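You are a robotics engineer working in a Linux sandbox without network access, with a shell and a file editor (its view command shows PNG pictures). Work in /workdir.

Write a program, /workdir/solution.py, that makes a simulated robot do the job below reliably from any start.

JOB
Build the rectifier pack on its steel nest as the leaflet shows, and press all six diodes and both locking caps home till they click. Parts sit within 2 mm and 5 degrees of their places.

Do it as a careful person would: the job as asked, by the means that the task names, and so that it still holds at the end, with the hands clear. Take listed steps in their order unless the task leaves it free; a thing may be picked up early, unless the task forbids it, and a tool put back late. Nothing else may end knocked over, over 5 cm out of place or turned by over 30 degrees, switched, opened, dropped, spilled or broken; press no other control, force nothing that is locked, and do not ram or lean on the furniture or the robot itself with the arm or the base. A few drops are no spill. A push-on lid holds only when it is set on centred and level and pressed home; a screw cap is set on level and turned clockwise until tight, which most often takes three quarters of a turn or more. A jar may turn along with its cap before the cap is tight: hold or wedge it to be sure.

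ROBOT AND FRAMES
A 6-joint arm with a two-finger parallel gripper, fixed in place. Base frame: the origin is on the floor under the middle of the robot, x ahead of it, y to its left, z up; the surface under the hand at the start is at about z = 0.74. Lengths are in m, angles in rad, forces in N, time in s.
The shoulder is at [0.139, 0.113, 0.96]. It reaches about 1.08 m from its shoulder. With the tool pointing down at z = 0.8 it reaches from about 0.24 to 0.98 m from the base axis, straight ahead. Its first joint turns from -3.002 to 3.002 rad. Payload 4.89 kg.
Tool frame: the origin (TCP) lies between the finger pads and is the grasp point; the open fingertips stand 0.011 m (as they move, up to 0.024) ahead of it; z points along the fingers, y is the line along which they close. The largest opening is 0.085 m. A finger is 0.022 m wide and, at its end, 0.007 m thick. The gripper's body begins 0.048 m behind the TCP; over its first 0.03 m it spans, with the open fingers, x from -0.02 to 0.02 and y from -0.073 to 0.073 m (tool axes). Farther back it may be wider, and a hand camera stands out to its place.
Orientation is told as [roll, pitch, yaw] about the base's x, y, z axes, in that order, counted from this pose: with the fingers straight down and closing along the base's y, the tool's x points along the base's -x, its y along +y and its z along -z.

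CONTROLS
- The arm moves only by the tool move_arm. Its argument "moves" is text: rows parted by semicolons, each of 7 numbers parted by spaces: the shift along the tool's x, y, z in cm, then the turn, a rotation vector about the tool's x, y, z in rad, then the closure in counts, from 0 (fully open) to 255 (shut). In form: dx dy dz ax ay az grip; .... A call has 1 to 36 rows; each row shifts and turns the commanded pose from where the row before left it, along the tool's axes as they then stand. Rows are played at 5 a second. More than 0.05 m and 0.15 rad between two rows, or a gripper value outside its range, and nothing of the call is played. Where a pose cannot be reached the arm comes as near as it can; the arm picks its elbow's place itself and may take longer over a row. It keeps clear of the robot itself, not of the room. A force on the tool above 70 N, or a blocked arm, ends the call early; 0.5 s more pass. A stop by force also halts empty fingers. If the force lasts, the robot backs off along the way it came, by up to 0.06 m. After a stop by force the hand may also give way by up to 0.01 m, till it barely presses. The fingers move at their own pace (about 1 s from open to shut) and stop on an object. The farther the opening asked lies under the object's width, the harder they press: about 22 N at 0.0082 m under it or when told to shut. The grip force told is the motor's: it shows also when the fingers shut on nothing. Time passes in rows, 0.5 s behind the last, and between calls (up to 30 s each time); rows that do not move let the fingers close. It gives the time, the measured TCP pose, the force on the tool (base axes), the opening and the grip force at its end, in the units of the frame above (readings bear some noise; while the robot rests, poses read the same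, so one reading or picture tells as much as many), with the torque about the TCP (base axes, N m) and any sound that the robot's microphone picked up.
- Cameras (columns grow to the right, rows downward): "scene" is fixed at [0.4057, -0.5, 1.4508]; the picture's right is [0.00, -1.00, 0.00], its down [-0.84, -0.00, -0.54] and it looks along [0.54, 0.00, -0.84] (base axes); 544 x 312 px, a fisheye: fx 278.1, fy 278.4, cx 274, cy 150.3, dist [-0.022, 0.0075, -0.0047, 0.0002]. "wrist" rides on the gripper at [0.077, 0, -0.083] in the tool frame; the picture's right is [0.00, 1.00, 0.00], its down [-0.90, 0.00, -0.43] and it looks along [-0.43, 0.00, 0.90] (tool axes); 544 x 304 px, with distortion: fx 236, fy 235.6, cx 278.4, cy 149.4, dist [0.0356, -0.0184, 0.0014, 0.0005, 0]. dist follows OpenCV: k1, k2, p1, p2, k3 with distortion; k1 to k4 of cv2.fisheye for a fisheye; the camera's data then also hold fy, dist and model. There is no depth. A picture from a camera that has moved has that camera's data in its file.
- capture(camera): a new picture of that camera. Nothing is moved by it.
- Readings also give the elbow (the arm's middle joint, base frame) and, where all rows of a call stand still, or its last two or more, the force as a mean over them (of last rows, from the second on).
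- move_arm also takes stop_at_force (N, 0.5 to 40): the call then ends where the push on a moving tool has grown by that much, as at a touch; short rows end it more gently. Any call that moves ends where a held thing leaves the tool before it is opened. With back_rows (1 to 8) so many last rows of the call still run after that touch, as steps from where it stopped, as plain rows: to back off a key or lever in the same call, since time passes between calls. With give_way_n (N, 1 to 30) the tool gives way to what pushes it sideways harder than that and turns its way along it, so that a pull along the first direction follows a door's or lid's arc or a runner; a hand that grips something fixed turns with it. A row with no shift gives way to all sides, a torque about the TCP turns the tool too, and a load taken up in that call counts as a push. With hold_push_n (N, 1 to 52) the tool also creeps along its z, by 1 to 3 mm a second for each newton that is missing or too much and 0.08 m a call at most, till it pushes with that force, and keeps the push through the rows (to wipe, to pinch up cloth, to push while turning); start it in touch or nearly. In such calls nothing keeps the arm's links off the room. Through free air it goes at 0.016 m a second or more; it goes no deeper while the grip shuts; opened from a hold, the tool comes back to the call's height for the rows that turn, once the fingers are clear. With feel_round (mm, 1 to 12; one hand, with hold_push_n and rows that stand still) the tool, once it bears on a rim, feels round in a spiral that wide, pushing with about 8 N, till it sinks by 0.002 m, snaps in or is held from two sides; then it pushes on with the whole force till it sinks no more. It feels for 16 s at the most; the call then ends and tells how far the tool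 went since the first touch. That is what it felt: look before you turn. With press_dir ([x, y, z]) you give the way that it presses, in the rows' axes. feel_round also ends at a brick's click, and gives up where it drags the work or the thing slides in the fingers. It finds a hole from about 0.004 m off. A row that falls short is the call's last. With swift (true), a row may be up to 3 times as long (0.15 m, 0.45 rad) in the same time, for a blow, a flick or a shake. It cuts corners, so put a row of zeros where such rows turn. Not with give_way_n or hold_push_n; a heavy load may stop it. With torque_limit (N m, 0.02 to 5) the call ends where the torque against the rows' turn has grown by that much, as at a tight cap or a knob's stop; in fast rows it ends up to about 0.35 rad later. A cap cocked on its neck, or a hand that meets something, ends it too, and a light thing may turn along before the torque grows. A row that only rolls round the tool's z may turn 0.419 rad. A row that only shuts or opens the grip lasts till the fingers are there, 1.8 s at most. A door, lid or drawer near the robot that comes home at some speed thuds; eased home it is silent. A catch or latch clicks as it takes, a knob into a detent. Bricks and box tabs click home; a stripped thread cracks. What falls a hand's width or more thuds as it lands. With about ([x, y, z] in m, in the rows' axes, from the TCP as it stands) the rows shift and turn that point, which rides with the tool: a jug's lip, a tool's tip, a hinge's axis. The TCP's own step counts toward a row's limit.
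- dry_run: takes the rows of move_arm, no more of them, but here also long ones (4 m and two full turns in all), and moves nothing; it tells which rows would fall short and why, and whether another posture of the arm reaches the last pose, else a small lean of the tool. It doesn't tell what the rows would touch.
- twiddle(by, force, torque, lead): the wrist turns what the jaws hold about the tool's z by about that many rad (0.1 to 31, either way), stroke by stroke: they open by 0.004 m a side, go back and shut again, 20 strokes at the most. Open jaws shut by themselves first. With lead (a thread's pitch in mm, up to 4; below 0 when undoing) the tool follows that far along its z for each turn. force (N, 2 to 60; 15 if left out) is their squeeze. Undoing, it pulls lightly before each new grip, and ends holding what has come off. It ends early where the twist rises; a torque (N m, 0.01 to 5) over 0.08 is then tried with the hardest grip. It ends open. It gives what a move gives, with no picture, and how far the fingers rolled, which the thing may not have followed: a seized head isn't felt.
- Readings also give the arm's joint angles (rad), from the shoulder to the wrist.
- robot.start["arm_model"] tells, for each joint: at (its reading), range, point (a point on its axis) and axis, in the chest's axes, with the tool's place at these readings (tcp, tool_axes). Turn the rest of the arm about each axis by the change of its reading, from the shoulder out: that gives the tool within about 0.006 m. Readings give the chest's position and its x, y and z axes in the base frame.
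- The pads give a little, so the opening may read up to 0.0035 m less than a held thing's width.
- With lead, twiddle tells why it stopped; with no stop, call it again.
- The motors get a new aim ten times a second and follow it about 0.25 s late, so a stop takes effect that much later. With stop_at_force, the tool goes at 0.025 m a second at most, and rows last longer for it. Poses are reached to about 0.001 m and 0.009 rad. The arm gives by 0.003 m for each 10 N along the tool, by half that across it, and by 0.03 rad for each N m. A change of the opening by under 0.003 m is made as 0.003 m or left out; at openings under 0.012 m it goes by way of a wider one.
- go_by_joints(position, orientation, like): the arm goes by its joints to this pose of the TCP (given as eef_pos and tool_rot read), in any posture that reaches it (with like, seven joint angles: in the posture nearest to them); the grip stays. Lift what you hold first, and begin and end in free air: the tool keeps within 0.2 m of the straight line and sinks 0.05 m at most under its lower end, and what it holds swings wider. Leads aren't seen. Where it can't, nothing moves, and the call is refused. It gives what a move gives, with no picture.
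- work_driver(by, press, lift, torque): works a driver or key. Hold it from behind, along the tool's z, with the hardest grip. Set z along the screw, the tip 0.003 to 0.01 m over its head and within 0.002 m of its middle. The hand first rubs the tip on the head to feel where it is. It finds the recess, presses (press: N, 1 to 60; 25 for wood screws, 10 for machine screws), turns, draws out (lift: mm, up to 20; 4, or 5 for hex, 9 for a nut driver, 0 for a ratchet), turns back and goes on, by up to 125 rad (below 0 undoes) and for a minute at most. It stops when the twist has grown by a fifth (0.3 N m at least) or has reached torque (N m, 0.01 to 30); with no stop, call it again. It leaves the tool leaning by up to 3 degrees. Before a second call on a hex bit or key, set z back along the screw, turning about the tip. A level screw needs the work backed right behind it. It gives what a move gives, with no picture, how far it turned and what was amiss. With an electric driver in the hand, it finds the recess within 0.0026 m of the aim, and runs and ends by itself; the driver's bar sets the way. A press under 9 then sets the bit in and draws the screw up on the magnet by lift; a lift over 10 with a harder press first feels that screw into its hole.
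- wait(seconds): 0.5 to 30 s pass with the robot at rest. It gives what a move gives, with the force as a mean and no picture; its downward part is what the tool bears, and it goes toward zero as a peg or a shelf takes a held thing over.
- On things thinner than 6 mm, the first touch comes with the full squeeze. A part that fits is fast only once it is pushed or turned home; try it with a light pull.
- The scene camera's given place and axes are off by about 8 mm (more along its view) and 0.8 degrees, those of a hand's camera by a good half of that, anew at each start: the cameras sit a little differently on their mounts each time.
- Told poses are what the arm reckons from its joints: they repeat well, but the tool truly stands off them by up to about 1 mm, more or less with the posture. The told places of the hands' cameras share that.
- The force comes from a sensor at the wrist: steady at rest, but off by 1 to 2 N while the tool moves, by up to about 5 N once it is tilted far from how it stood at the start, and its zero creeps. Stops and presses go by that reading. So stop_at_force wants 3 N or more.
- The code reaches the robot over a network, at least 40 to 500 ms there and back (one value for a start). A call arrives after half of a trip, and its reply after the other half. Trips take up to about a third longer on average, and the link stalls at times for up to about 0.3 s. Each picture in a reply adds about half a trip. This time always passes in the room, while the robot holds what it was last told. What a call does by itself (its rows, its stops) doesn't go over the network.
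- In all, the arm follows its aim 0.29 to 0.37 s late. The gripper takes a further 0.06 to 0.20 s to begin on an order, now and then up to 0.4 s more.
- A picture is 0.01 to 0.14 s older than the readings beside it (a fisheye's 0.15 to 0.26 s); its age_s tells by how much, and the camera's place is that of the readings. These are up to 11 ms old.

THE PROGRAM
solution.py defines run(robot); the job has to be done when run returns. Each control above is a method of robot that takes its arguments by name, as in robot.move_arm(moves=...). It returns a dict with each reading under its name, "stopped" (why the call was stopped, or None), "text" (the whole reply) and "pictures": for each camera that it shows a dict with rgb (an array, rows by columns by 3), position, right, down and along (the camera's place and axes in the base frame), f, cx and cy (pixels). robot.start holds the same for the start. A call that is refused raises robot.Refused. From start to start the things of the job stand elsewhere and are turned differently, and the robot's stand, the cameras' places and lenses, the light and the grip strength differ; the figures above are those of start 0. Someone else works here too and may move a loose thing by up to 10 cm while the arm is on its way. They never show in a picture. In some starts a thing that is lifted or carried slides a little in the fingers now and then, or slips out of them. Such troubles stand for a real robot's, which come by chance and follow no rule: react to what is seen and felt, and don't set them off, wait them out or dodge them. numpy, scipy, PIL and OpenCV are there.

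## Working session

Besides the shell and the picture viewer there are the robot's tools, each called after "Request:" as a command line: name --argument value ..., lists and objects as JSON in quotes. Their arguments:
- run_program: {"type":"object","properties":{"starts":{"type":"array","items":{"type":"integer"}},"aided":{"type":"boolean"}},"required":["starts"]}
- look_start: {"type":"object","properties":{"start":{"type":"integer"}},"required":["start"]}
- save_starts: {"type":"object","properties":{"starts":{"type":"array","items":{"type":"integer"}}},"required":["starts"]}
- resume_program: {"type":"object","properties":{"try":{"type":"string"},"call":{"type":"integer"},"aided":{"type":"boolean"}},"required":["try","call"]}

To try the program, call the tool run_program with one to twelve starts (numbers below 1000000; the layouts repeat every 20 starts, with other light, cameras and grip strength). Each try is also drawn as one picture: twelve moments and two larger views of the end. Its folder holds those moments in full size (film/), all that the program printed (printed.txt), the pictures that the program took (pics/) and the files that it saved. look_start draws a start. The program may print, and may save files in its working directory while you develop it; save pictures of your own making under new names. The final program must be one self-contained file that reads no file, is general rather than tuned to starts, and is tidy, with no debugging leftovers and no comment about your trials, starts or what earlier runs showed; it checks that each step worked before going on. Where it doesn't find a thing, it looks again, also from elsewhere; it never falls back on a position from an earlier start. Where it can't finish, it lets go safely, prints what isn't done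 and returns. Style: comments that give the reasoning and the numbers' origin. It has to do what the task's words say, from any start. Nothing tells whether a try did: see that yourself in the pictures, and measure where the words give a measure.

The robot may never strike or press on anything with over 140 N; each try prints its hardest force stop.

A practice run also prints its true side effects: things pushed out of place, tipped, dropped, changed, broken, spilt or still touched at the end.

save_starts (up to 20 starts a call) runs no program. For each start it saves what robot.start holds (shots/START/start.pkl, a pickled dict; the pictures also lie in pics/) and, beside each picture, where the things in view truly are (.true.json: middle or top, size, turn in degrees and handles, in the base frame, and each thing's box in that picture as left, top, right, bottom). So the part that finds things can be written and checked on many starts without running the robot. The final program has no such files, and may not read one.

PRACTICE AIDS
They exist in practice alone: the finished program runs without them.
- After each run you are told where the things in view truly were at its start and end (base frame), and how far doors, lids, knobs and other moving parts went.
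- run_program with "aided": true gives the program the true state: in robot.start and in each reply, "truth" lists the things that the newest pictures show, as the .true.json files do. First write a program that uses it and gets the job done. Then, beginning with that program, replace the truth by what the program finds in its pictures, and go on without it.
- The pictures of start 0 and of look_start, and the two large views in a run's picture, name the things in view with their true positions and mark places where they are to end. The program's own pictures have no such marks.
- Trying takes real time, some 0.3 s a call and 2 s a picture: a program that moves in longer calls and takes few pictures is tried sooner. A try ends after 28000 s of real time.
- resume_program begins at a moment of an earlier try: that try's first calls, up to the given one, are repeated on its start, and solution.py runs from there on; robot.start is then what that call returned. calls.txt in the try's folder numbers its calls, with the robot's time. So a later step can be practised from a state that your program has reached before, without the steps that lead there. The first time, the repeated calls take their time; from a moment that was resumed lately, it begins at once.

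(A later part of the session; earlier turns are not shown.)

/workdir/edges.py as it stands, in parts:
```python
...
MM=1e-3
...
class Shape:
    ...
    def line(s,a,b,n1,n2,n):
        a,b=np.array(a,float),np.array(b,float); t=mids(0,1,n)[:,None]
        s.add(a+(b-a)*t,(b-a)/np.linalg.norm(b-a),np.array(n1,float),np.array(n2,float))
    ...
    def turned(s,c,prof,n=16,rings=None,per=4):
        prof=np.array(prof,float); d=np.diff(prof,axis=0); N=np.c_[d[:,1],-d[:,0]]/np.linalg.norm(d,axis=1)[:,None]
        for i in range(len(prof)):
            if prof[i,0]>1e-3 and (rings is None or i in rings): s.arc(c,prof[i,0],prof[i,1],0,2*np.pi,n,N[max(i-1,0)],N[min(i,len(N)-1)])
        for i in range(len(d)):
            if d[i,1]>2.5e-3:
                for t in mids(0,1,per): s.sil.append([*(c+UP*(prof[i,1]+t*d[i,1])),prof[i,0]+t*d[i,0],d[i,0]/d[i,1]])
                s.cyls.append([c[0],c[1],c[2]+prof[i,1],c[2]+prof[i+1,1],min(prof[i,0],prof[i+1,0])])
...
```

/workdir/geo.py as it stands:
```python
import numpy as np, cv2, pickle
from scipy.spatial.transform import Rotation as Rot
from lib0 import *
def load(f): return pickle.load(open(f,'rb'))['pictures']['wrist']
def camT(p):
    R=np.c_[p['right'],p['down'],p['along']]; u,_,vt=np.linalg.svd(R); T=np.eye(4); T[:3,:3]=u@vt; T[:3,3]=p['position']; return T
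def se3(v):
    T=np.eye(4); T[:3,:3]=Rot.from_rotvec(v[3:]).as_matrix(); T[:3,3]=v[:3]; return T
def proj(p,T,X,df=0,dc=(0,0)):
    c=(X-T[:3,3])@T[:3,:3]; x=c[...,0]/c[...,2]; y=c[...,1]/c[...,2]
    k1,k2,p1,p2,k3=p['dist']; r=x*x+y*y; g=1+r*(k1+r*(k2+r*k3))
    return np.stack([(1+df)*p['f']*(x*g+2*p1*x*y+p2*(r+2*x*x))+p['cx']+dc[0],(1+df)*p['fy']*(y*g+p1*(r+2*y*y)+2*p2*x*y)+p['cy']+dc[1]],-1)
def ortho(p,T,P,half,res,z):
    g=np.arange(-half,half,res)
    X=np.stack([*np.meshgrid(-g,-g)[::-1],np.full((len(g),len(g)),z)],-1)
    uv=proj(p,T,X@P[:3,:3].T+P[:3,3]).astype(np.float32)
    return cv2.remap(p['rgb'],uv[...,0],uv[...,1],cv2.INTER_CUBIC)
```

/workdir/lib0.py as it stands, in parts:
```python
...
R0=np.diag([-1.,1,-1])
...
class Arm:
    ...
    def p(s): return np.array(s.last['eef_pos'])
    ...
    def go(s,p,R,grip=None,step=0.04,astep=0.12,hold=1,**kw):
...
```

```bash
cd /workdir; cat runs/005_start8/printed.txt | cut -c1-400
```

```text
go [ 0.62 -0.15  0.83] -> [0.6203, -0.1498, 0.83] [0.0, 0.001, 0.0] None []
zero 3.2 [0.6203, -0.1499, 0.8301] [0.0, 0.001, 0.0] [-0.3, -0.2, 0.3] 0.0852 0.0 None
zero 4.2 [0.6202, -0.1499, 0.8301] [0.0, 0.001, 0.0] [-0.2, 0.0, 0.2] 0.0852 0.2 None
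x0.02 5.2 [0.6203, -0.1499, 0.8301] [0.0, 0.001, 0.0] [-0.1, -0.3, 0.4] 0.0852 0.1 None
x0.02 6.3 [0.6202, -0.1499, 0.8301] [0.0, 0.001, 0.0] [-0.2, 0.1, 0.3] 0.0852 0.1 None
x0.02 7.3 [0.6202, -0.1499, 0.8301] [0.0, 0.001, 0.0] [-0.2, 0.1, 0.3] 0.0852 0.0 None
x0.02 8.3 [0.6193, -0.15, 0.8298] [0.0, 0.001, 0.0] [-0.1, 0.2, 0.0] 0.0852 0.1 None
x0.02 9.4 [0.6194, -0.15, 0.8299] [0.0, 0.001, 0.0] [-0.2, -0.1, 0.2] 0.0852 0.0 None
x-0.02 10.4 [0.6194, -0.15, 0.8299] [0.0, 0.001, 0.0] [-0.1, 0.0, -0.1] 0.0852 0.1 None
x-0.02 11.4 [0.6194, -0.15, 0.8299] [0.0, 0.001, 0.0] [-0.2, -0.2, 0.2] 0.0852 0.0 None
x-0.02 12.4 [0.6205, -0.1499, 0.8301] [0.0, 0.001, 0.0] [-0.5, 0.4, 0.1] 0.0852 0.1 None
x-0.02 13.5 [0.6205, -0.1499, 0.83] [0.0, 0.001, 0.0] [-0.3, 0.2, 0.0] 0.0852 0.1 None
x-0.02 14.6 [0.6205, -0.1499, 0.83] [0.0, 0.001, 0.0] [-0.2, 0.2, 0.1] 0.0852 0.0 None
x0.1 15.6 [0.6193, -0.1499, 0.8302] [0.0, 0.001, 0.0] [-0.2, 0.2, 0.0] 0.0852 0.0 None
x-0.1 16.6 [0.6203, -0.1497, 0.8301] [0.0, 0.001, 0.0] [-0.1, 0.3, 0.0] 0.0852 0.0 None
y0.02 17.6 [0.6203, -0.1497, 0.83] [0.0, 0.001, 0.0] [0.2, 0.3, 0.0] 0.0852 0.0 None
y0.02 18.7 [0.6203, -0.1497, 0.83] [0.0, 0.001, 0.0] [-0.2, 0.1, 0.2] 0.0852 0.0 None
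y0.02 19.7 [0.6203, -0.1497, 0.83] [0.0, 0.001, 0.0] [0.0, 0.3, -0.1] 0.0852 0.0 None
y0.02 20.7 [0.6203, -0.1497, 0.83] [0.0, 0.001, 0.0] [-0.2, 0.2, -0.2] 0.0852 0.0 None
y0.02 21.8 [0.6203, -0.1497, 0.83] [0.0, 0.001, 0.0] [0.0, 0.4, -0.1] 0.0852 0.2 None
y-0.02 22.9 [0.6203, -0.1497, 0.83] [0.0, 0.001, 0.0] [0.1, 0.1, 0.1] 0.0852 0.1 None
y-0.02 24.0 [0.6203, -0.1497, 0.83] [0.0, 0.001, 0.0] [0.2, 0.3, 0.1] 0.0852 0.1 None
y-0.02 25.0 [0.6203, -0.1497, 0.83] [0.0, 0.001, 0.0] [0.0, 0.2, 0.1] 0.0852 0.0 None
y-0.02 26.0 [0.6203, -0.1497, 0.83] [0.0, 0.001, 0.0] [0.0, 0.1, 0.0] 0.0852 0.1 None
y-0.02 27.1 [0.6203, -0.1497, 0.83] [0.0, 0.001, 0.0] [0.0, 0.1, 0.2] 0.0852 0.1 None
y0.1 28.1 [0.6203, -0.1497, 0.83] [0.0, 0.001, 0.0] [0.0, 0.5, 0.0] 0.0852 0.1 None
y-0.1 29.1 [0.6203, -0.1497, 0.83] [0.0, 0.001, 0.0] [0.0, 0.0, 0.1] 0.0852 0.1 None
z0.03 30.1 [0.6203, -0.1497, 0.83] [0.0, 0.001, 0.0] [0.1, 0.0, 0.0] 0.0852 0.0 None
z0.03 31.1 [0.6203, -0.1497, 0.83] [0.0, 0.001, 0.0] [0.2, 0.1, 0.1] 0.0852 0.1 None
z0.03 32.2 [0.6202, -0.1505, 0.8294] [0.0, 0.001, 0.0] [-0.3, -0.1, 0.3] 0.0852 0.1 None
z-0.03 33.2 [0.6202, -0.1504, 0.8294] [0.0, 0.001, 0.0] [-0.2, 0.1, 0.3] 0.0852 0.0 None
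z-0.03 34.2 [0.6202, -0.1504, 0.8294] [0.0, 0.001, 0.0] [-0.2, 0.0, 0.5] 0.0852 0.0 None
z-0.03 35.2 [0.6204, -0.1505, 0.8305] [0.0, 0.001, 0.0] [-0.1, 0.0, 0.1] 0.0852 0.1 None
rz0.003 36.3 [0.6204, -0.1505, 0.8305] [0.0, 0.001, 0.0] [-0.2, 0.1, 0.1] 0.0852 0.0 None
rz0.003 37.3 [0.6204, -0.1505, 0.8305] [0.0, 0.0, -0.009] [-0.1, -0.1, 0.6] 0.0852 0.0 None
rz0.003 38.3 [0.6204, -0.1505, 0.8305] [0.0, 0.0, -0.009] [-0.1, 0.1, 0.5] 0.0852 0.0 None
rz-0.003 39.3 [0.6204, -0.1505, 0.8305] [0.0, 0.0, -0.009] [-0.1, -0.1, 0.3] 0.0852 0.1 None
rz-0.003 40.4 [0.6204, -0.1505, 0.8305] [0.0, 0.0, -0.002] [0.1, -0.2, 0.4] 0.0852 0.0 None
rz-0.003 41.4 [0.6205, -0.1505, 0.8305] [0.0, 0.0, 0.0] [-0.1, 0.0, 0.2] 0.0852 0.1 None
g0 42.4 [0.6204, -0.1505, 0.8305] [0.0, 0.0, 0.0] [0.1, 0.1, 0.2] 0.0852 0.0 None
g60 44.1 [0.6204, -0.1505, 0.8305] [0.0, 0.0, 0.0] [0.1, -0.3, 0.2] 0.0653 0.0 None
g120 45.9 [0.6204, -0.1505, 0.8305] [0.0, 0.0, 0.0] [-0.3, -0.2, 0.1] 0.0451 0.0 None
g160 47.6 [0.6205, -0.1505, 0.8305] [0.0, 0.0, 0.0] [0.0, -0.1, 0.1] 0.0324 0.0 None
g190 49.0 [0.6204, -0.1505, 0.8305] [0.0, 0.0, 0.0] [-0.1, -0.2, 0.3] 0.0211 0.0 None
g215 50.5 [0.6205, -0.1505, 0.8305] [0.0, 0.0, 0.0] [-0.2, -0.4, 0.3] 0.0132 0.0 None
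g235 52.1 [0.6205, -0.1505, 0.8305] [0.0, 0.0, 0.0] [-0.1, -0.2, 0.2] 0.0065 0.0 None
g255 54.0 [0.6205, -0.1505, 0.8305] [0.0, 0.0, 0.0] [0.0, 0.0, 0.3] 0.0 34.3 None
go [ 0.62  -0.15   0.772] -> [0.6198, -0.1499, 0.7719] [0.0, 0.0, 0.0] None []
touch255 58.4 [0.6198, -0.1499, 0.7637] [0.0, 0.0, 0.0] [-0.1, 0.0, 1.0] 0.0 33.7 stopped in row 6: the force on the tool changed by as much as was asked; the commanded pose now lies on the row's line, as far along as the tool got
rest 59.7 [0.6197, -0.1499, 0.7637] [0.0, 0.0, 0.0] [-0.3, -0.1, 0.7] 0.0 33.8 None
clock: 58.4
eef_pos: [0.6198, -0.1499, 0.7637]
tool_rot: [0.0, 0.0, 0.0]
wrist_force: [-0.1, 0.0, 1.0]
moment: [-0.03, -0.03, 0.0]
finger_gap: 0.0
finger_force: 33.7
joint angles: [-0.496, 0.565, 0.0, 1.929, 2.494, 1.571, -0.494]
elbow: [0.2639, -0.102, 1.319]
joints allow a turn about the tool's z of: [3.491, -2.443]
chest position: [0.0, 0.0001, 0.9599]
chest axes: [[1.0, 0.0, 0.0], [0.0, 1.0, 0.0], [0.0, 0.0, 1.0]]
stopped in row 6: the force on the tool changed by as much as was asked; the commanded pose now lies on the row's line, as far along as the tool got
go [ 0.62  -0.15   0.772] -> [0.6208, -0.1496, 0.772] [0.0, 0.0, 0.0] None []
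go [ 0.62  -0.15   0.772] -> [0.6197, -0.1499, 0.7718] [0.0, 0.0, 0.0] None []
touch215 65.2 [0.6199, -0.1498, 0.7641] [0.0, 0.0, 0.0] [0.1, 0.2, 0.5] 0.0127 0.1 stopped in row 6: the force on the tool changed by as much as was asked; the commanded pose now lies on the row's line, as far along as the tool got
rest 66.5 [0.6198, -0.1498, 0.7641] [0.0, 0.0, 0.0] [0.1, 0.4, 0.5] 0.0127 0.1 None
go [ 0.62  -0.15   0.772] -> [0.6197, -0.1505, 0.7722] [0.0, 0.0, 0.0] None []
go [ 0.62  -0.15   0.772] -> [0.6198, -0.1505, 0.7722] [0.0, 0.0, 0.0] None []
touch160 72.1 [0.6199, -0.1505, 0.7631] [0.0, 0.0, 0.0] [-0.2, 0.2, 0.5] 0.0319 0.1 stopped in row 7: the force on the tool changed by as much as was asked; the commanded pose now lies on the row's line, as far along as the tool got
rest 73.4 [0.6199, -0.1504, 0.7631] [0.0, 0.0, 0.0] [-0.4, 0.3, 0.1] 0.0319 0.2 None
go [ 0.62  -0.15   0.772] -> [0.6197, -0.1492, 0.772] [0.0, 0.0, 0.0] None []
go [ 0.62  -0.15   0.772] -> [0.6206, -0.1503, 0.7721] [0.0, 0.0, 0.0] None []
touch60 79.8 [0.6211, -0.1502, 0.7575] [0.0, 0.0, 0.0] [0.1, -0.1, 0.8] 0.0648 0.1 stopped in row 10: the force on the tool changed by as much as was asked; the commanded pose now lies on the row's line, as far along as the tool got
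rest 81.1 [0.6211, -0.1502, 0.7575] [0.0, 0.0, 0.0] [-0.2, -0.1, 0.6] 0.0648 0.1 None
go [ 0.62  -0.15   0.772] -> [0.6197, -0.1503, 0.7718] [0.0, 0.0, 0.0] None []
go [ 0.62 -0.1   0.85] -> [0.6194, -0.0994, 0.8502] [-0.002, -0.004, 0.0] None []
go [0.8  0.03 0.85] -> [0.8002, 0.0298, 0.85] [0.003, 0.004, -0.002] None []
go [0.8  0.03 0.79] -> [0.8002, 0.0298, 0.7895] [0.005, 0.004, -0.002] None []
touchnest 91.5 [0.8003, 0.0298, 0.7798] [0.005, 0.002, -0.002] [0.3, 0.6, 0.7] 0.0 31.3 stopped in row 14: the force on the tool changed by as much as was asked; the commanded pose now lies on the row's line, as far along as the tool got
rest 92.7 [0.8003, 0.0298, 0.7798] [0.005, 0.002, -0.002] [0.1, 0.5, 0.1] 0.0 31.0 None
push 94.4 [0.8003, 0.0298, 0.7798] [0.003, 0.002, -0.002] [-0.1, 0.6, 2.6] 0.0 30.7 None
push 95.8 [0.8003, 0.0298, 0.7798] [0.003, 0.002, -0.002] [-1.1, 0.5, 4.3] 0.0 31.1 None
push 97.2 [0.8003, 0.0298, 0.7798] [0.003, 0.002, -0.002] [-1.4, 0.6, 6.7] 0.0 31.3 None
push 98.7 [0.8003, 0.0298, 0.7798] [0.003, 0.002, -0.002] [-2.0, 0.8, 8.6] 0.0 30.7 None
push 100.1 [0.8003, 0.0298, 0.7798] [0.003, 0.002, -0.002] [-2.8, 0.7, 10.7] 0.0 30.7 None
go [0.8  0.03 0.85] -> [0.7996, 0.0303, 0.8449] [-0.005, -0.003, 0.004] None []
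{'stopped': None, 'text': 'every row is in reach', 'every row is in reach': '', 'pictures': {}}
{'stopped': None, 'text': 'would fall short: row 1 (row 1: joint 3 at its end (1 is at the shoulder); short by 0.322 m and 0.0 rad; no clear posture reaches the last pose from here)', 'would fall short': 'row 1 (row 1: joint 3 at its end (1 is at the shoulder); short by 0.322 m and 0.0 rad; no clear posture reaches the last pose from here)', 'pictures': {}}
```

```bash
cd /workdir; cat lib0.py > solution.py; cat >> solution.py <<'E'
def run(robot):
    a=Arm(robot); rng=np.random.default_rng(0)
    a.go([0.80,0.03,0.83],R0)
    c=a.p.copy(); log=[]
    def mv(rows,tag='',**kw):
        nonlocal c
        rows=np.array(rows,float).reshape(-1,3)
        c=c+rows.sum(0)/1000
        a.last=r=robot.move_arm(moves=';'.join('%.4f %.4f %.4f 0 0 0 0'%tuple(R0@d/10) for d in rows),**kw)
        print(tag,np.round(rows.sum(0),1),'err',np.round((a.p-c)*1000,1),r['tool_rot'],r['joint angles'][:5],r['clock'])
    Z=[0,0,0]
    for k in range(8):
        d=rng.normal(size=3); d*=5/np.linalg.norm(d); mv([d],'A')
    for k in range(8):
        d=rng.normal(size=3); d*=5/np.linalg.norm(d); mv([d,Z,Z,Z],'B')
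    for k in range(3): mv([Z]*15,'wait')
    for k in range(3): mv([[0,0,-10],Z],'dn'); mv([[0,0,10],Z],'up')
    for k in range(2): mv([[0,0,-1]]*10,'dns',stop_at_force=10); mv([[0,0,1]]*10,'ups',stop_at_force=10)
    for k in range(6):
        d=rng.normal(size=3)*[0.5,0.5,0]; mv([[3,3,3],Z,np.array([-3,-3,-3])+d,Z],'kick')
    for k in range(10): mv([0,0.25,0],'y')
    for k in range(10): mv([0,-0.25,0],'y')
E
```

```text
(no output)
```

Request:
run_program --starts '[8]'

```text
start 8: the program ran to its end; ended at 85 s after 56 calls; force stops 0; side effects: none; picture: runs/006_start8/film.png
truly, at the start (base frame, m): large heat sink middle [0.655, 0.171, 0.754], turned -98.0 degrees; lead frame middle [0.826, 0.204, 0.744], turned -71.0 degrees; small heat sink middle [0.667, 0.005, 0.747], turned -5.0 degrees; black diode middle [0.887, -0.118, 0.746], turned -139.0 degrees; black diode middle [0.864, -0.282, 0.746], turned 142.0 degrees; black diode middle [0.641, 0.066, 0.746], turned 90.0 degrees; red diode middle [0.777, -0.225, 0.746], turned 173.0 degrees; red diode middle [0.91, -0.017, 0.746], turned -29.0 degrees; red diode middle [0.849, -0.08, 0.746], turned -148.0 degrees; locking cap middle [0.669, -0.091, 0.746], turned -162.0 degrees; locking cap middle [0.612, -0.252, 0.746], turned -87.0 degrees
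truly, at the end (base frame, m): large heat sink middle [0.655, 0.171, 0.754], turned -98.0 degrees; lead frame middle [0.826, 0.204, 0.744], turned -71.0 degrees; small heat sink middle [0.667, 0.005, 0.747], turned -5.0 degrees; black diode middle [0.887, -0.118, 0.746], turned -139.0 degrees; black diode middle [0.864, -0.282, 0.746], turned 142.0 degrees; black diode middle [0.641, 0.066, 0.746], turned 90.0 degrees; red diode middle [0.777, -0.225, 0.746], turned 173.0 degrees; red diode middle [0.91, -0.017, 0.746], turned -29.0 degrees; red diode middle [0.849, -0.08, 0.746], turned -148.0 degrees; locking cap middle [0.669, -0.091, 0.746], turned -162.0 degrees; locking cap middle [0.612, -0.252, 0.746], turned -87.0 degrees; rectifier leaflet middle [1.04, -0.008, 0.873], turned -91.0 degrees; bearing carton middle [0.802, 0.355, 0.748], turned -85.0 degrees; regulator carton middle [0.687, 0.355, 0.75], turned -4.0 degrees; brush carton middle [0.897, 0.44, 0.748], turned -98.0 degrees
truly, parts that move: brown mailer right inner wall turns from 90 (shut) to 0 (open) degrees: 0 at the start, 0 to 0 on the way, 0 at the end
.332, 2.07] 54.3
kick [0.9 0.7 0. ] err [-0.1  0.7  0.1] [0.0, 0.001, 0.0] [-0.145, 0.742, 0.0, 1.328, 2.068] 56.0
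kick [-0.6 -0.   0. ] err [0.2 0.6 0.5] [0.0, 0.001, 0.0] [-0.145, 0.74, 0.0, 1.328, 2.068] 57.6
kick [-0.6  0.2  0. ] err [-0.5  0.3  0.2] [0.0, 0.001, 0.0] [-0.145, 0.738, 0.0, 1.333, 2.072] 59.2
kick [ 0.3 -0.6  0. ] err [-0.5  0.2  0.1] [0.0, 0.001, 0.0] [-0.147, 0.738, 0.0, 1.333, 2.072] 60.9
kick [-0.2 -0.6  0. ] err [0.1 0.5 0.4] [0.0, 0.001, 0.0] [-0.147, 0.738, 0.0, 1.332, 2.07] 62.5
kick [-0.2  0.2  0. ] err [0.2 0.2 0.2] [0.0, 0.001, 0.0] [-0.147, 0.738, 0.0, 1.332, 2.07] 64.1
y [0.  0.2 0. ] err [ 0.2 -0.   0.2] [0.0, 0.001, 0.0] [-0.147, 0.738, 0.0, 1.332, 2.07] 65.1
y [0.  0.2 0. ] err [ 0.2 -0.3  0.2] [0.0, 0.001, 0.0] [-0.147, 0.738, 0.0, 1.332, 2.07] 66.2
y [0.  0.2 0. ] err [0.1 0.4 0. ] [0.0, 0.001, 0.0] [-0.145, 0.738, 0.0, 1.332, 2.07] 67.2
y [0.  0.2 0. ] err [0.2 0.1 0. ] [0.0, 0.001, 0.0] [-0.145, 0.738, 0.0, 1.332, 2.07] 68.2
y [0.  0.2 0. ] err [ 0.2 -0.1  0. ] [0.0, 0.001, 0.0] [-0.145, 0.738, 0.0, 1.332, 2.07] 69.2
y [0.  0.2 0. ] err [ 0.2 -0.4  0. ] [0.0, 0.001, 0.0] [-0.145, 0.738, 0.0, 1.332, 2.07] 70.3
y [0.  0.2 0. ] err [ 0.2 -0.6  0. ] [0.0, 0.001, 0.0] [-0.145, 0.738, 0.0, 1.332, 2.07] 71.3
y [0.  0.2 0. ] err [-0.2  0.2  0.1] [0.0, 0.001, 0.0] [-0.143, 0.738, 0.0, 1.333, 2.07] 72.3
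y [0.  0.2 0. ] err [-0.2 -0.   0.1] [0.0, 0.001, 0.0] [-0.143, 0.738, 0.0, 1.333, 2.07] 73.3
y [0.  0.2 0. ] err [-0.2 -0.3  0.1] [0.0, 0.001, 0.0] [-0.143, 0.738, 0.0, 1.333, 2.07] 74.4
y [ 0.  -0.2  0. ] err [-0.2 -0.   0.1] [0.0, 0.001, 0.0] [-0.143, 0.738, 0.0, 1.333, 2.07] 75.4
y [ 0.  -0.2  0. ] err [-0.2  0.2  0.1] [0.0, 0.001, 0.0] [-0.143, 0.738, 0.0, 1.333, 2.07] 76.4
y [ 0.  -0.2  0. ] err [-0.2  0.5  0.1] [0.0, 0.001, 0.0] [-0.143, 0.738, 0.0, 1.333, 2.07] 77.4
y [ 0.  -0.2  0. ] err [ 0.1 -0.4  0.1] [0.0, 0.001, 0.0] [-0.145, 0.738, 0.0, 1.332, 2.07] 78.5
y [ 0.  -0.2  0. ] err [ 0.  -0.1  0.1] [0.0, 0.001, 0.0] [-0.145, 0.738, 0.0, 1.332, 2.07] 79.5
y [ 0.  -0.2  0. ] err [0.1 0.1 0.1] [0.0, 0.001, 0.0] [-0.145, 0.738, 0.0, 1.332, 2.07] 80.5
y [ 0.  -0.2  0. ] err [0.1 0.4 0.1] [0.0, 0.001, 0.0] [-0.145, 0.738, 0.0, 1.332, 2.07] 81.5
y [ 0.  -0.2  0. ] err [0.1 0.6 0.1] [0.0, 0.001, 0.0] [-0.145, 0.738, 0.0, 1.332, 2.07] 82.5
y [ 0.  -0.2  0. ] err [ 0.3 -0.   0.1] [0.0, 0.001, 0.0] [-0.147, 0.738, 0.0, 1.332, 2.07] 83.5
y [ 0.  -0.2  0. ] err [0.3 0.2 0.1] [0.0, 0.001, 0.0] [-0.147, 0.738, 0.0, 1.332, 2.07] 84.6
```

```bash
cd /workdir; head -48 runs/006_start8/printed.txt | cut -c1-200
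```

```text
go [0.8  0.03 0.83] -> [0.801, 0.0302, 0.8302] [0.0, 0.002, 0.0] None []
A [ 0.9 -1.   4.8] err [0.2 0.2 0.4] [0.0, 0.001, 0.0] [-0.141, 0.75, 0.0, 1.337, 2.086] 4.0
A [ 0.8 -4.1  2.8] err [-0.2  0.3  0.8] [0.0, 0.001, 0.0] [-0.147, 0.747, 0.0, 1.333, 2.08] 5.0
A [ 3.7  2.7 -2. ] err [-0.8 -0.   0.6] [0.0, 0.002, 0.0] [-0.143, 0.757, 0.0, 1.321, 2.077] 6.0
A [-4.5 -2.2  0.1] err [-0.4  0.1  0.2] [0.0, 0.001, 0.0] [-0.147, 0.749, 0.0, 1.339, 2.086] 7.0
A [-4.4 -0.4 -2.4] err [ 0.3 -0.1  0.5] [0.0, 0.001, 0.0] [-0.148, 0.742, 0.0, 1.356, 2.098] 8.1
A [-3.8 -2.8 -1.6] err [ 0.   0.4 -0. ] [0.0, 0.001, 0.0] [-0.152, 0.737, 0.0, 1.372, 2.108] 9.1
A [ 1.8  4.6 -0.6] err [-0.2  0.  -0.2] [0.0, 0.002, 0.0] [-0.147, 0.742, 0.0, 1.367, 2.107] 10.2
A [ 4.4 -2.1  1.1] err [-0.4  0.  -0.4] [0.0, 0.002, 0.0] [-0.148, 0.749, 0.0, 1.349, 2.096] 11.2
B [ 3.8  0.4 -3.2] err [-0.1  0.  -0.1] [0.0, 0.001, 0.0] [-0.147, 0.761, 0.0, 1.335, 2.096] 12.8
B [-4.4 -2.2  1. ] err [-0.2  0.4  0. ] [0.0, 0.001, 0.0] [-0.15, 0.75, 0.0, 1.353, 2.101] 14.4
B [-4.8 -1.  -0.8] err [-0.1  0.2 -0.2] [0.0, 0.001, 0.0] [-0.154, 0.74, 0.0, 1.372, 2.112] 16.0
B [4.  1.6 2.6] err [ 0.  -0.1  0.3] [0.0, 0.001, 0.0] [-0.15, 0.745, 0.0, 1.354, 2.098] 17.7
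B [-3.2 -0.6  3.8] err [ 0.1  0.1 -0.4] [0.0, 0.001, 0.0] [-0.152, 0.735, 0.0, 1.363, 2.098] 19.3
B [ 3.  -2.5  3.1] err [-0.3  0.1  0.4] [0.0, 0.001, 0.0] [-0.155, 0.737, 0.0, 1.351, 2.086] 20.9
B [4.3 2.5 0.8] err [-0.5  0.3 -0.4] [0.0, 0.001, 0.0] [-0.15, 0.745, 0.0, 1.335, 2.079] 22.5
B [-0.6  3.   4. ] err [-0.5  0.4  0. ] [0.0, 0.001, 0.0] [-0.147, 0.738, 0.0, 1.333, 2.072] 24.1
wait [0. 0. 0.] err [-0.5  0.4 -0.1] [0.0, 0.001, 0.0] [-0.147, 0.738, 0.0, 1.333, 2.072] 28.0
wait [0. 0. 0.] err [-0.5  0.4 -0.1] [0.0, 0.001, 0.0] [-0.147, 0.738, 0.0, 1.333, 2.072] 31.8
wait [0. 0. 0.] err [-0.5  0.4 -0.1] [0.0, 0.001, 0.0] [-0.147, 0.738, 0.0, 1.333, 2.072] 35.6
dn [  0.   0. -10.] err [-0.6  0.5  0.1] [0.0, 0.001, 0.0] [-0.147, 0.75, 0.0, 1.34, 2.089] 36.8
up [ 0.  0. 10.] err [-0.8  0.5  0.2] [0.0, 0.001, 0.0] [-0.147, 0.738, 0.0, 1.333, 2.072] 38.0
dn [  0.   0. -10.] err [-0.5  0.3 -0.2] [0.0, 0.001, 0.0] [-0.147, 0.75, 0.0, 1.34, 2.091] 39.3
up [ 0.  0. 10.] err [-0.6  0.3  0.5] [0.0, 0.001, 0.0] [-0.147, 0.738, 0.0, 1.333, 2.07] 40.5
dn [  0.   0. -10.] err [-0.8  0.4  0.1] [0.0, 0.001, 0.0] [-0.147, 0.75, 0.0, 1.34, 2.091] 41.7
up [ 0.  0. 10.] err [-0.6  0.3  0.2] [0.0, 0.001, 0.0] [-0.147, 0.738, 0.0, 1.333, 2.072] 43.0
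dns [  0.   0. -10.] err [-0.6  0.6  0.4] [0.0, 0.001, 0.0] [-0.147, 0.75, 0.0, 1.34, 2.089] 45.8
ups [ 0.  0. 10.] err [-0.7  0.5  0.4] [0.0, 0.001, 0.0] [-0.147, 0.738, 0.0, 1.333, 2.07] 48.6
dns [  0.   0. -10.] err [-0.9  0.5  0.5] [0.0, 0.001, 0.0] [-0.147, 0.75, 0.0, 1.34, 2.089] 51.5
ups [ 0.  0. 10.] err [0.  0.6 0.1] [0.0, 0.001, 0.0] [-0.147, 0.74, 0.0, 1.332, 2.07] 54.3
kick [0.9 0.7 0. ] err [-0.1  0.7  0.1] [0.0, 0.001, 0.0] [-0.145, 0.742, 0.0, 1.328, 2.068] 56.0
kick [-0.6 -0.   0. ] err [0.2 0.6 0.5] [0.0, 0.001, 0.0] [-0.145, 0.74, 0.0, 1.328, 2.068] 57.6
kick [-0.6  0.2  0. ] err [-0.5  0.3  0.2] [0.0, 0.001, 0.0] [-0.145, 0.738, 0.0, 1.333, 2.072] 59.2
kick [ 0.3 -0.6  0. ] err [-0.5  0.2  0.1] [0.0, 0.001, 0.0] [-0.147, 0.738, 0.0, 1.333, 2.072] 60.9
kick [-0.2 -0.6  0. ] err [0.1 0.5 0.4] [0.0, 0.001, 0.0] [-0.147, 0.738, 0.0, 1.332, 2.07] 62.5
kick [-0.2  0.2  0. ] err [0.2 0.2 0.2] [0.0, 0.001, 0.0] [-0.147, 0.738, 0.0, 1.332, 2.07] 64.1
y [0.  0.2 0. ] err [ 0.2 -0.   0.2] [0.0, 0.001, 0.0] [-0.147, 0.738, 0.0, 1.332, 2.07] 65.1
y [0.  0.2 0. ] err [ 0.2 -0.3  0.2] [0.0, 0.001, 0.0] [-0.147, 0.738, 0.0, 1.332, 2.07] 66.2
y [0.  0.2 0. ] err [0.1 0.4 0. ] [0.0, 0.001, 0.0] [-0.145, 0.738, 0.0, 1.332, 2.07] 67.2
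y [0.  0.2 0. ] err [0.2 0.1 0. ] [0.0, 0.001, 0.0] [-0.145, 0.738, 0.0, 1.332, 2.07] 68.2
y [0.  0.2 0. ] err [ 0.2 -0.1  0. ] [0.0, 0.001, 0.0] [-0.145, 0.738, 0.0, 1.332, 2.07] 69.2
y [0.  0.2 0. ] err [ 0.2 -0.4  0. ] [0.0, 0.001, 0.0] [-0.145, 0.738, 0.0, 1.332, 2.07] 70.3
y [0.  0.2 0. ] err [ 0.2 -0.6  0. ] [0.0, 0.001, 0.0] [-0.145, 0.738, 0.0, 1.332, 2.07] 71.3
y [0.  0.2 0. ] err [-0.2  0.2  0.1] [0.0, 0.001, 0.0] [-0.143, 0.738, 0.0, 1.333, 2.07] 72.3
y [0.  0.2 0. ] err [-0.2 -0.   0.1] [0.0, 0.001, 0.0] [-0.143, 0.738, 0.0, 1.333, 2.07] 73.3
y [0.  0.2 0. ] err [-0.2 -0.3  0.1] [0.0, 0.001, 0.0] [-0.143, 0.738, 0.0, 1.333, 2.07] 74.4
y [ 0.  -0.2  0. ] err [-0.2 -0.   0.1] [0.0, 0.001, 0.0] [-0.143, 0.738, 0.0, 1.333, 2.07] 75.4
y [ 0.  -0.2  0. ] err [-0.2  0.2  0.1] [0.0, 0.001, 0.0] [-0.143, 0.738, 0.0, 1.333, 2.07] 76.4
```

```bash
cd /workdir; python3 - <<'E'
from edges import *
x=pickle.load(open('ba8.pkl','rb'))
corr=se3([x['cam',i] for i in range(6)])
Rn=np.array([[0,-0.9026,-0.4305],[1,0,0],[0,-0.4305,0.9026]]); N=np.eye(4); N[:3,:3]=Rn; N[:3,3]=[0.077,0,-0.083]
C=N@corr; print(C[:3,3])
ims=[]
for g,gap in((0,85.2),(120,45.1),(190,21.1),(255,0)):
    p=load(f'runs/005_start8/g{g}.pkl'); tip=(10.65+np.sqrt(57.15**2-(gap/2-5.5)**2)-43.5)*MM
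    x0=130; im=cv2.resize(np.clip(p['rgb'][150:304,x0:x0+300,::-1]*1.5,0,255).astype(np.uint8),None,fx=2.5,fy=2.5,interpolation=cv2.INTER_CUBIC)
    for sg in(-1,1):
        V=np.array([[a,sg*(gap/2*MM+b),tip-c] for a in(-.011,.011) for b in(0,.007) for c in(0,.0375)])
        u=(proj(p,C,V)-[x0,150]+0.5)*2.5-0.5
        for i in range(8):
            for j in range(i):
                if bin(i^j).count('1')==1: cv2.line(im,tuple(np.round(u[i]*16).astype(int)),tuple(np.round(u[j]*16).astype(int)),(0,0,255),1,cv2.LINE_AA,4)
    ims.append(im)
cv2.imwrite('v/a.png',np.vstack([np.hstack(ims[:2]),np.hstack(ims[2:])]))
E
```

```text
[ 0.07735838 -0.00090654 -0.08784925]
```

View /workdir/v/a.png

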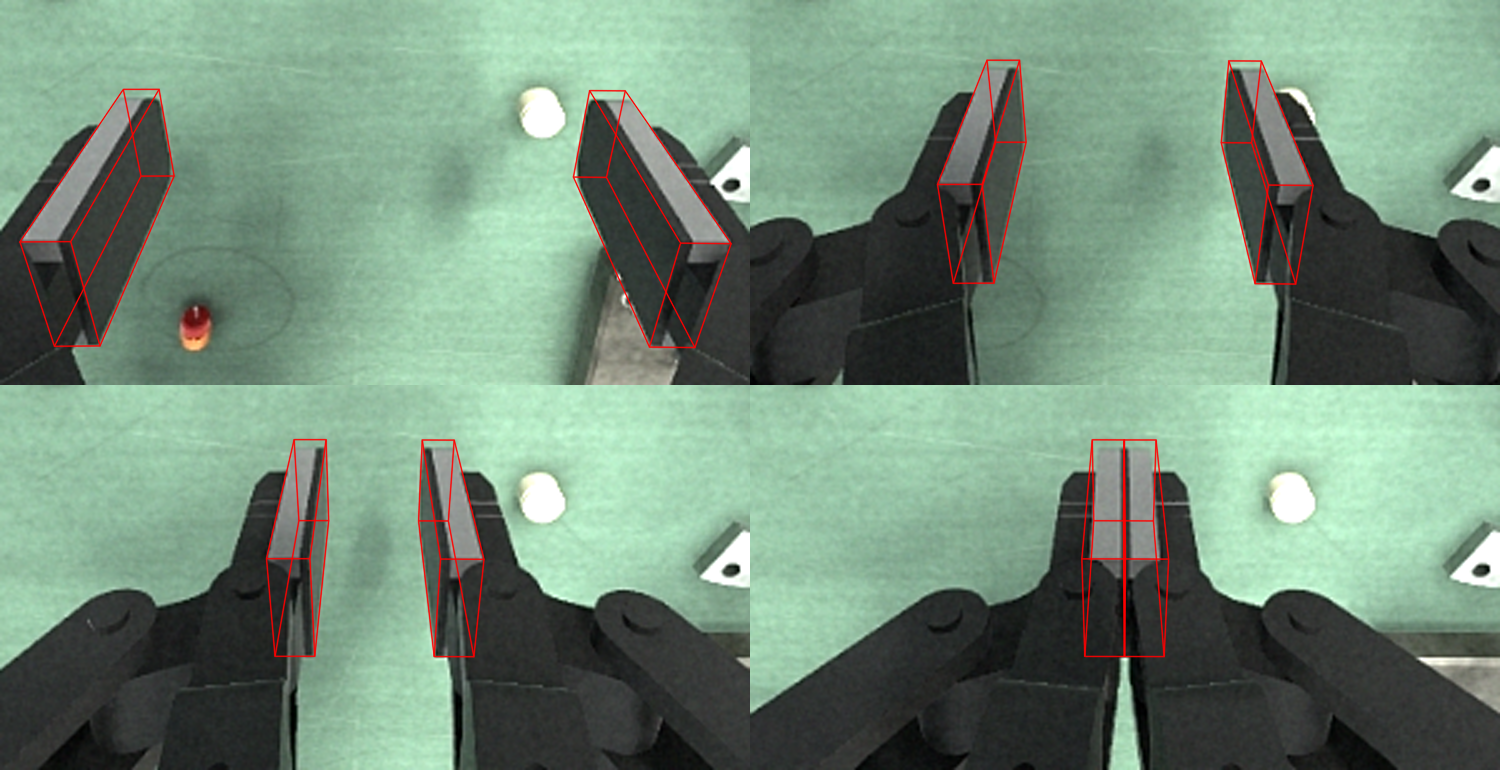

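```bash
cd /workdir
python3 - <<'E'
from geo import *
ims=[]
for s in range(20):
    p=pickle.load(open(f'shots/{s}/start.pkl','rb'))['pictures']['wrist']
    im=cv2.GaussianBlur(p['rgb'].astype(np.float32),(0,0),1)+4; L=np.log(im)
    a=L[...,1]-L[...,0]; b=L[...,1]-L[...,2]; g=(a+b)/2
    m=(g>0.2)&(im[...,1]>50)&(a>0.15)&(b>0.05)
    ca,cb=np.median(a[m]),np.median(b[m])
    print(s,m.mean().round(2),round(ca,3),round(cb,3),np.percentile(g[m],[5,50,95]).round(2),np.percentile(im[...,1][m],[5,50,95]).round(0))
    v=np.clip(g/((ca+cb)/2)*170,0,255).astype(np.uint8); v=cv2.resize(v,(340,190),interpolation=cv2.INTER_AREA); ims.append(v)
cv2.imwrite('v/a.png',np.vstack([np.hstack(ims[i:i+4]) for i in range(0,20,4)]))
E
```

```text
0 0.03 0.253 0.152 [0.2  0.2  0.34] [100. 134. 142.]
numpy/_core/fromnumeric.py:3860: RuntimeWarning: Mean of empty slice.
  return _methods._mean(a, axis=axis, dtype=dtype,
numpy/_core/_methods.py:144: RuntimeWarning: invalid value encountered in divide
  ret = ret.dtype.type(ret / rcount)
Traceback (most recent call last):
  File "<stdin>", line 9, in <module>
IndexError: index -1 is out of bounds for axis 0 with size 0
```

View /workdir/v/a.png

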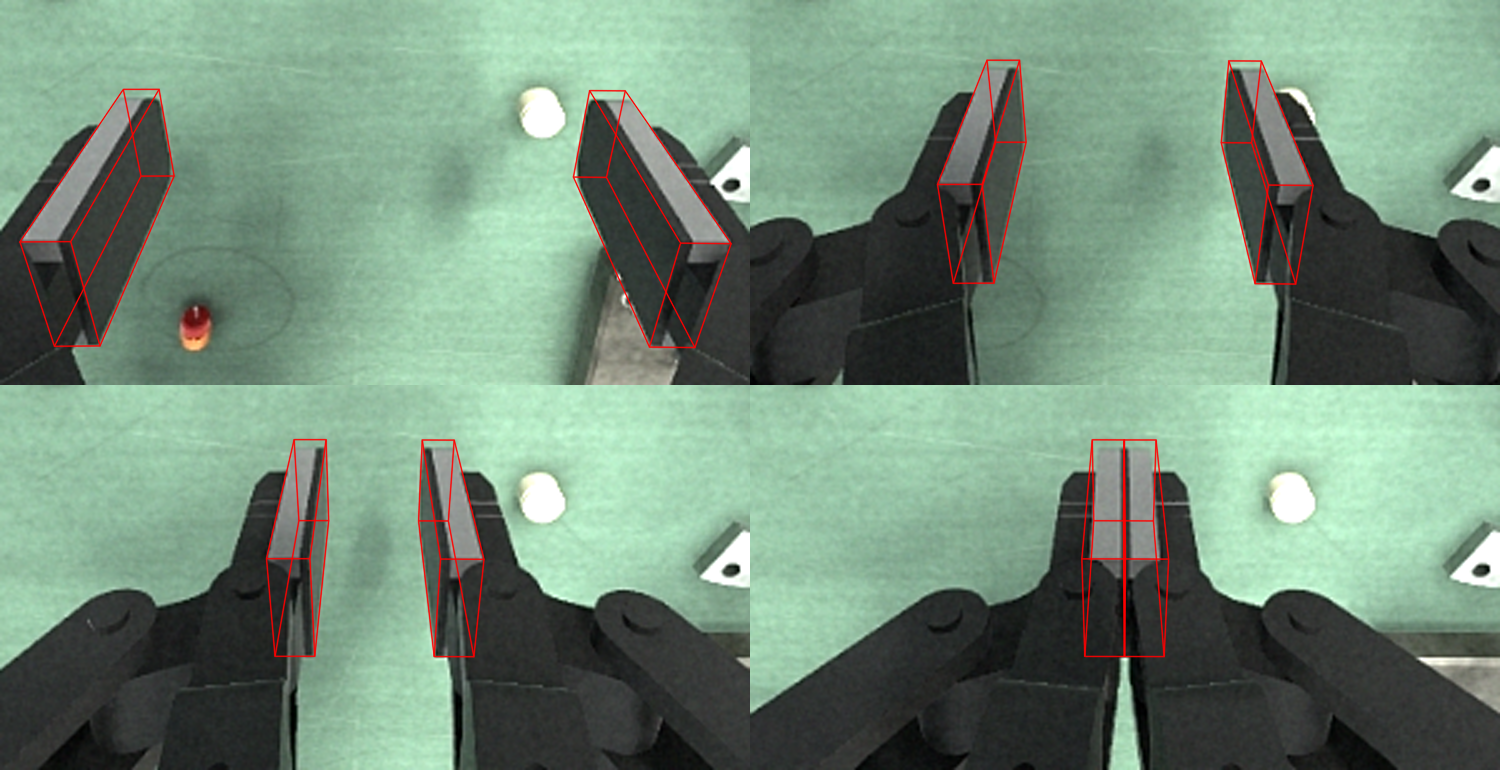

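```bash
cd /workdir; python3 - <<'E'
from geo import *
ims=[]
for s in range(20):
    p=pickle.load(open(f'shots/{s}/start.pkl','rb'))['pictures']['wrist']
    im=cv2.GaussianBlur(p['rgb'].astype(np.float32),(0,0),1)+4; L=np.log(im)
    a=L[...,1]-L[...,0]; b=L[...,1]-L[...,2]; g=(a+b)/2
    m=(g>0.12)&(im[...,1]>50)&(a>0.05)&(b>0.0)
    ca,cb=np.median(a[m]),np.median(b[m])
    f=(g<0.12)&(im[...,1]>40)&(im[...,1]<100)
    print(s,m.mean().round(2),np.round([ca,cb],3),np.percentile(g[m],[5,50,95]).round(2),np.percentile(im[...,1][m],[5,50,95]).round(0),'floor',np.median(a[f]).round(2),np.median(b[f]).round(2))
    v=np.clip(g/((ca+cb)/2)*170,0,255).astype(np.uint8); v=cv2.resize(v,(272,152),interpolation=cv2.INTER_AREA); ims.append(v)
cv2.imwrite('v/a.png',np.vstack([np.hstack(ims[i:i+4]) for i in range(0,20,4)]))
E
```

```text
0 0.37 [0.243 0.139] [0.16 0.19 0.2 ] [ 84. 121. 154.] floor 0.05 0.09
1 0.11 [0.236 0.113] [0.15 0.18 0.19] [102. 156. 187.] floor 0.06 0.09
2 0.29 [0.301 0.098] [0.16 0.2  0.21] [ 90. 125. 154.] floor 0.11 0.05
3 0.39 [0.279 0.106] [0.16 0.19 0.2 ] [ 89. 137. 165.] floor 0.09 0.05
4 0.35 [0.258 0.145] [0.17 0.2  0.21] [106. 158. 182.] floor 0.08 0.06
5 0.31 [0.207 0.168] [0.16 0.19 0.2 ] [ 96. 140. 166.] floor 0.04 0.08
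6 0.34 [0.272 0.12 ] [0.15 0.2  0.2 ] [ 85. 117. 149.] floor 0.08 0.07
7 0.41 [0.23  0.144] [0.16 0.19 0.2 ] [ 88. 135. 157.] floor 0.04 0.09
8 0.36 [0.231 0.154] [0.16 0.19 0.21] [106. 160. 201.] floor 0.06 0.06
9 0.48 [0.268 0.128] [0.16 0.2  0.21] [ 89. 129. 157.] floor 0.08 0.07
10 0.47 [0.211 0.162] [0.16 0.19 0.19] [ 88. 128. 151.] floor 0.01 0.08
11 0.22 [0.215 0.13 ] [0.15 0.17 0.19] [110. 157. 181.] floor 0.08 -0.02
12 0.61 [0.202 0.184] [0.17 0.19 0.2 ] [ 70. 105. 133.] floor -0.01 0.12
13 0.46 [0.207 0.164] [0.16 0.19 0.2 ] [105. 157. 190.] floor 0.03 0.08
14 0.23 [0.221 0.124] [0.15 0.17 0.19] [123. 168. 197.] floor 0.05 0.04
15 0.2 [0.215 0.154] [0.16 0.18 0.2 ] [105. 148. 173.] floor 0.03 0.12
16 0.19 [0.223 0.188] [0.13 0.2  0.22] [ 63. 153. 179.] floor 0.04 0.12
17 0.33 [0.198 0.215] [0.17 0.21 0.22] [102. 147. 182.] floor 0.02 0.18
18 0.15 [0.308 0.072] [0.16 0.19 0.2 ] [107. 170. 194.] floor 0.15 0.04
19 0.47 [0.188 0.175] [0.15 0.18 0.2 ] [ 70. 116. 135.] floor -0.01 0.12
```

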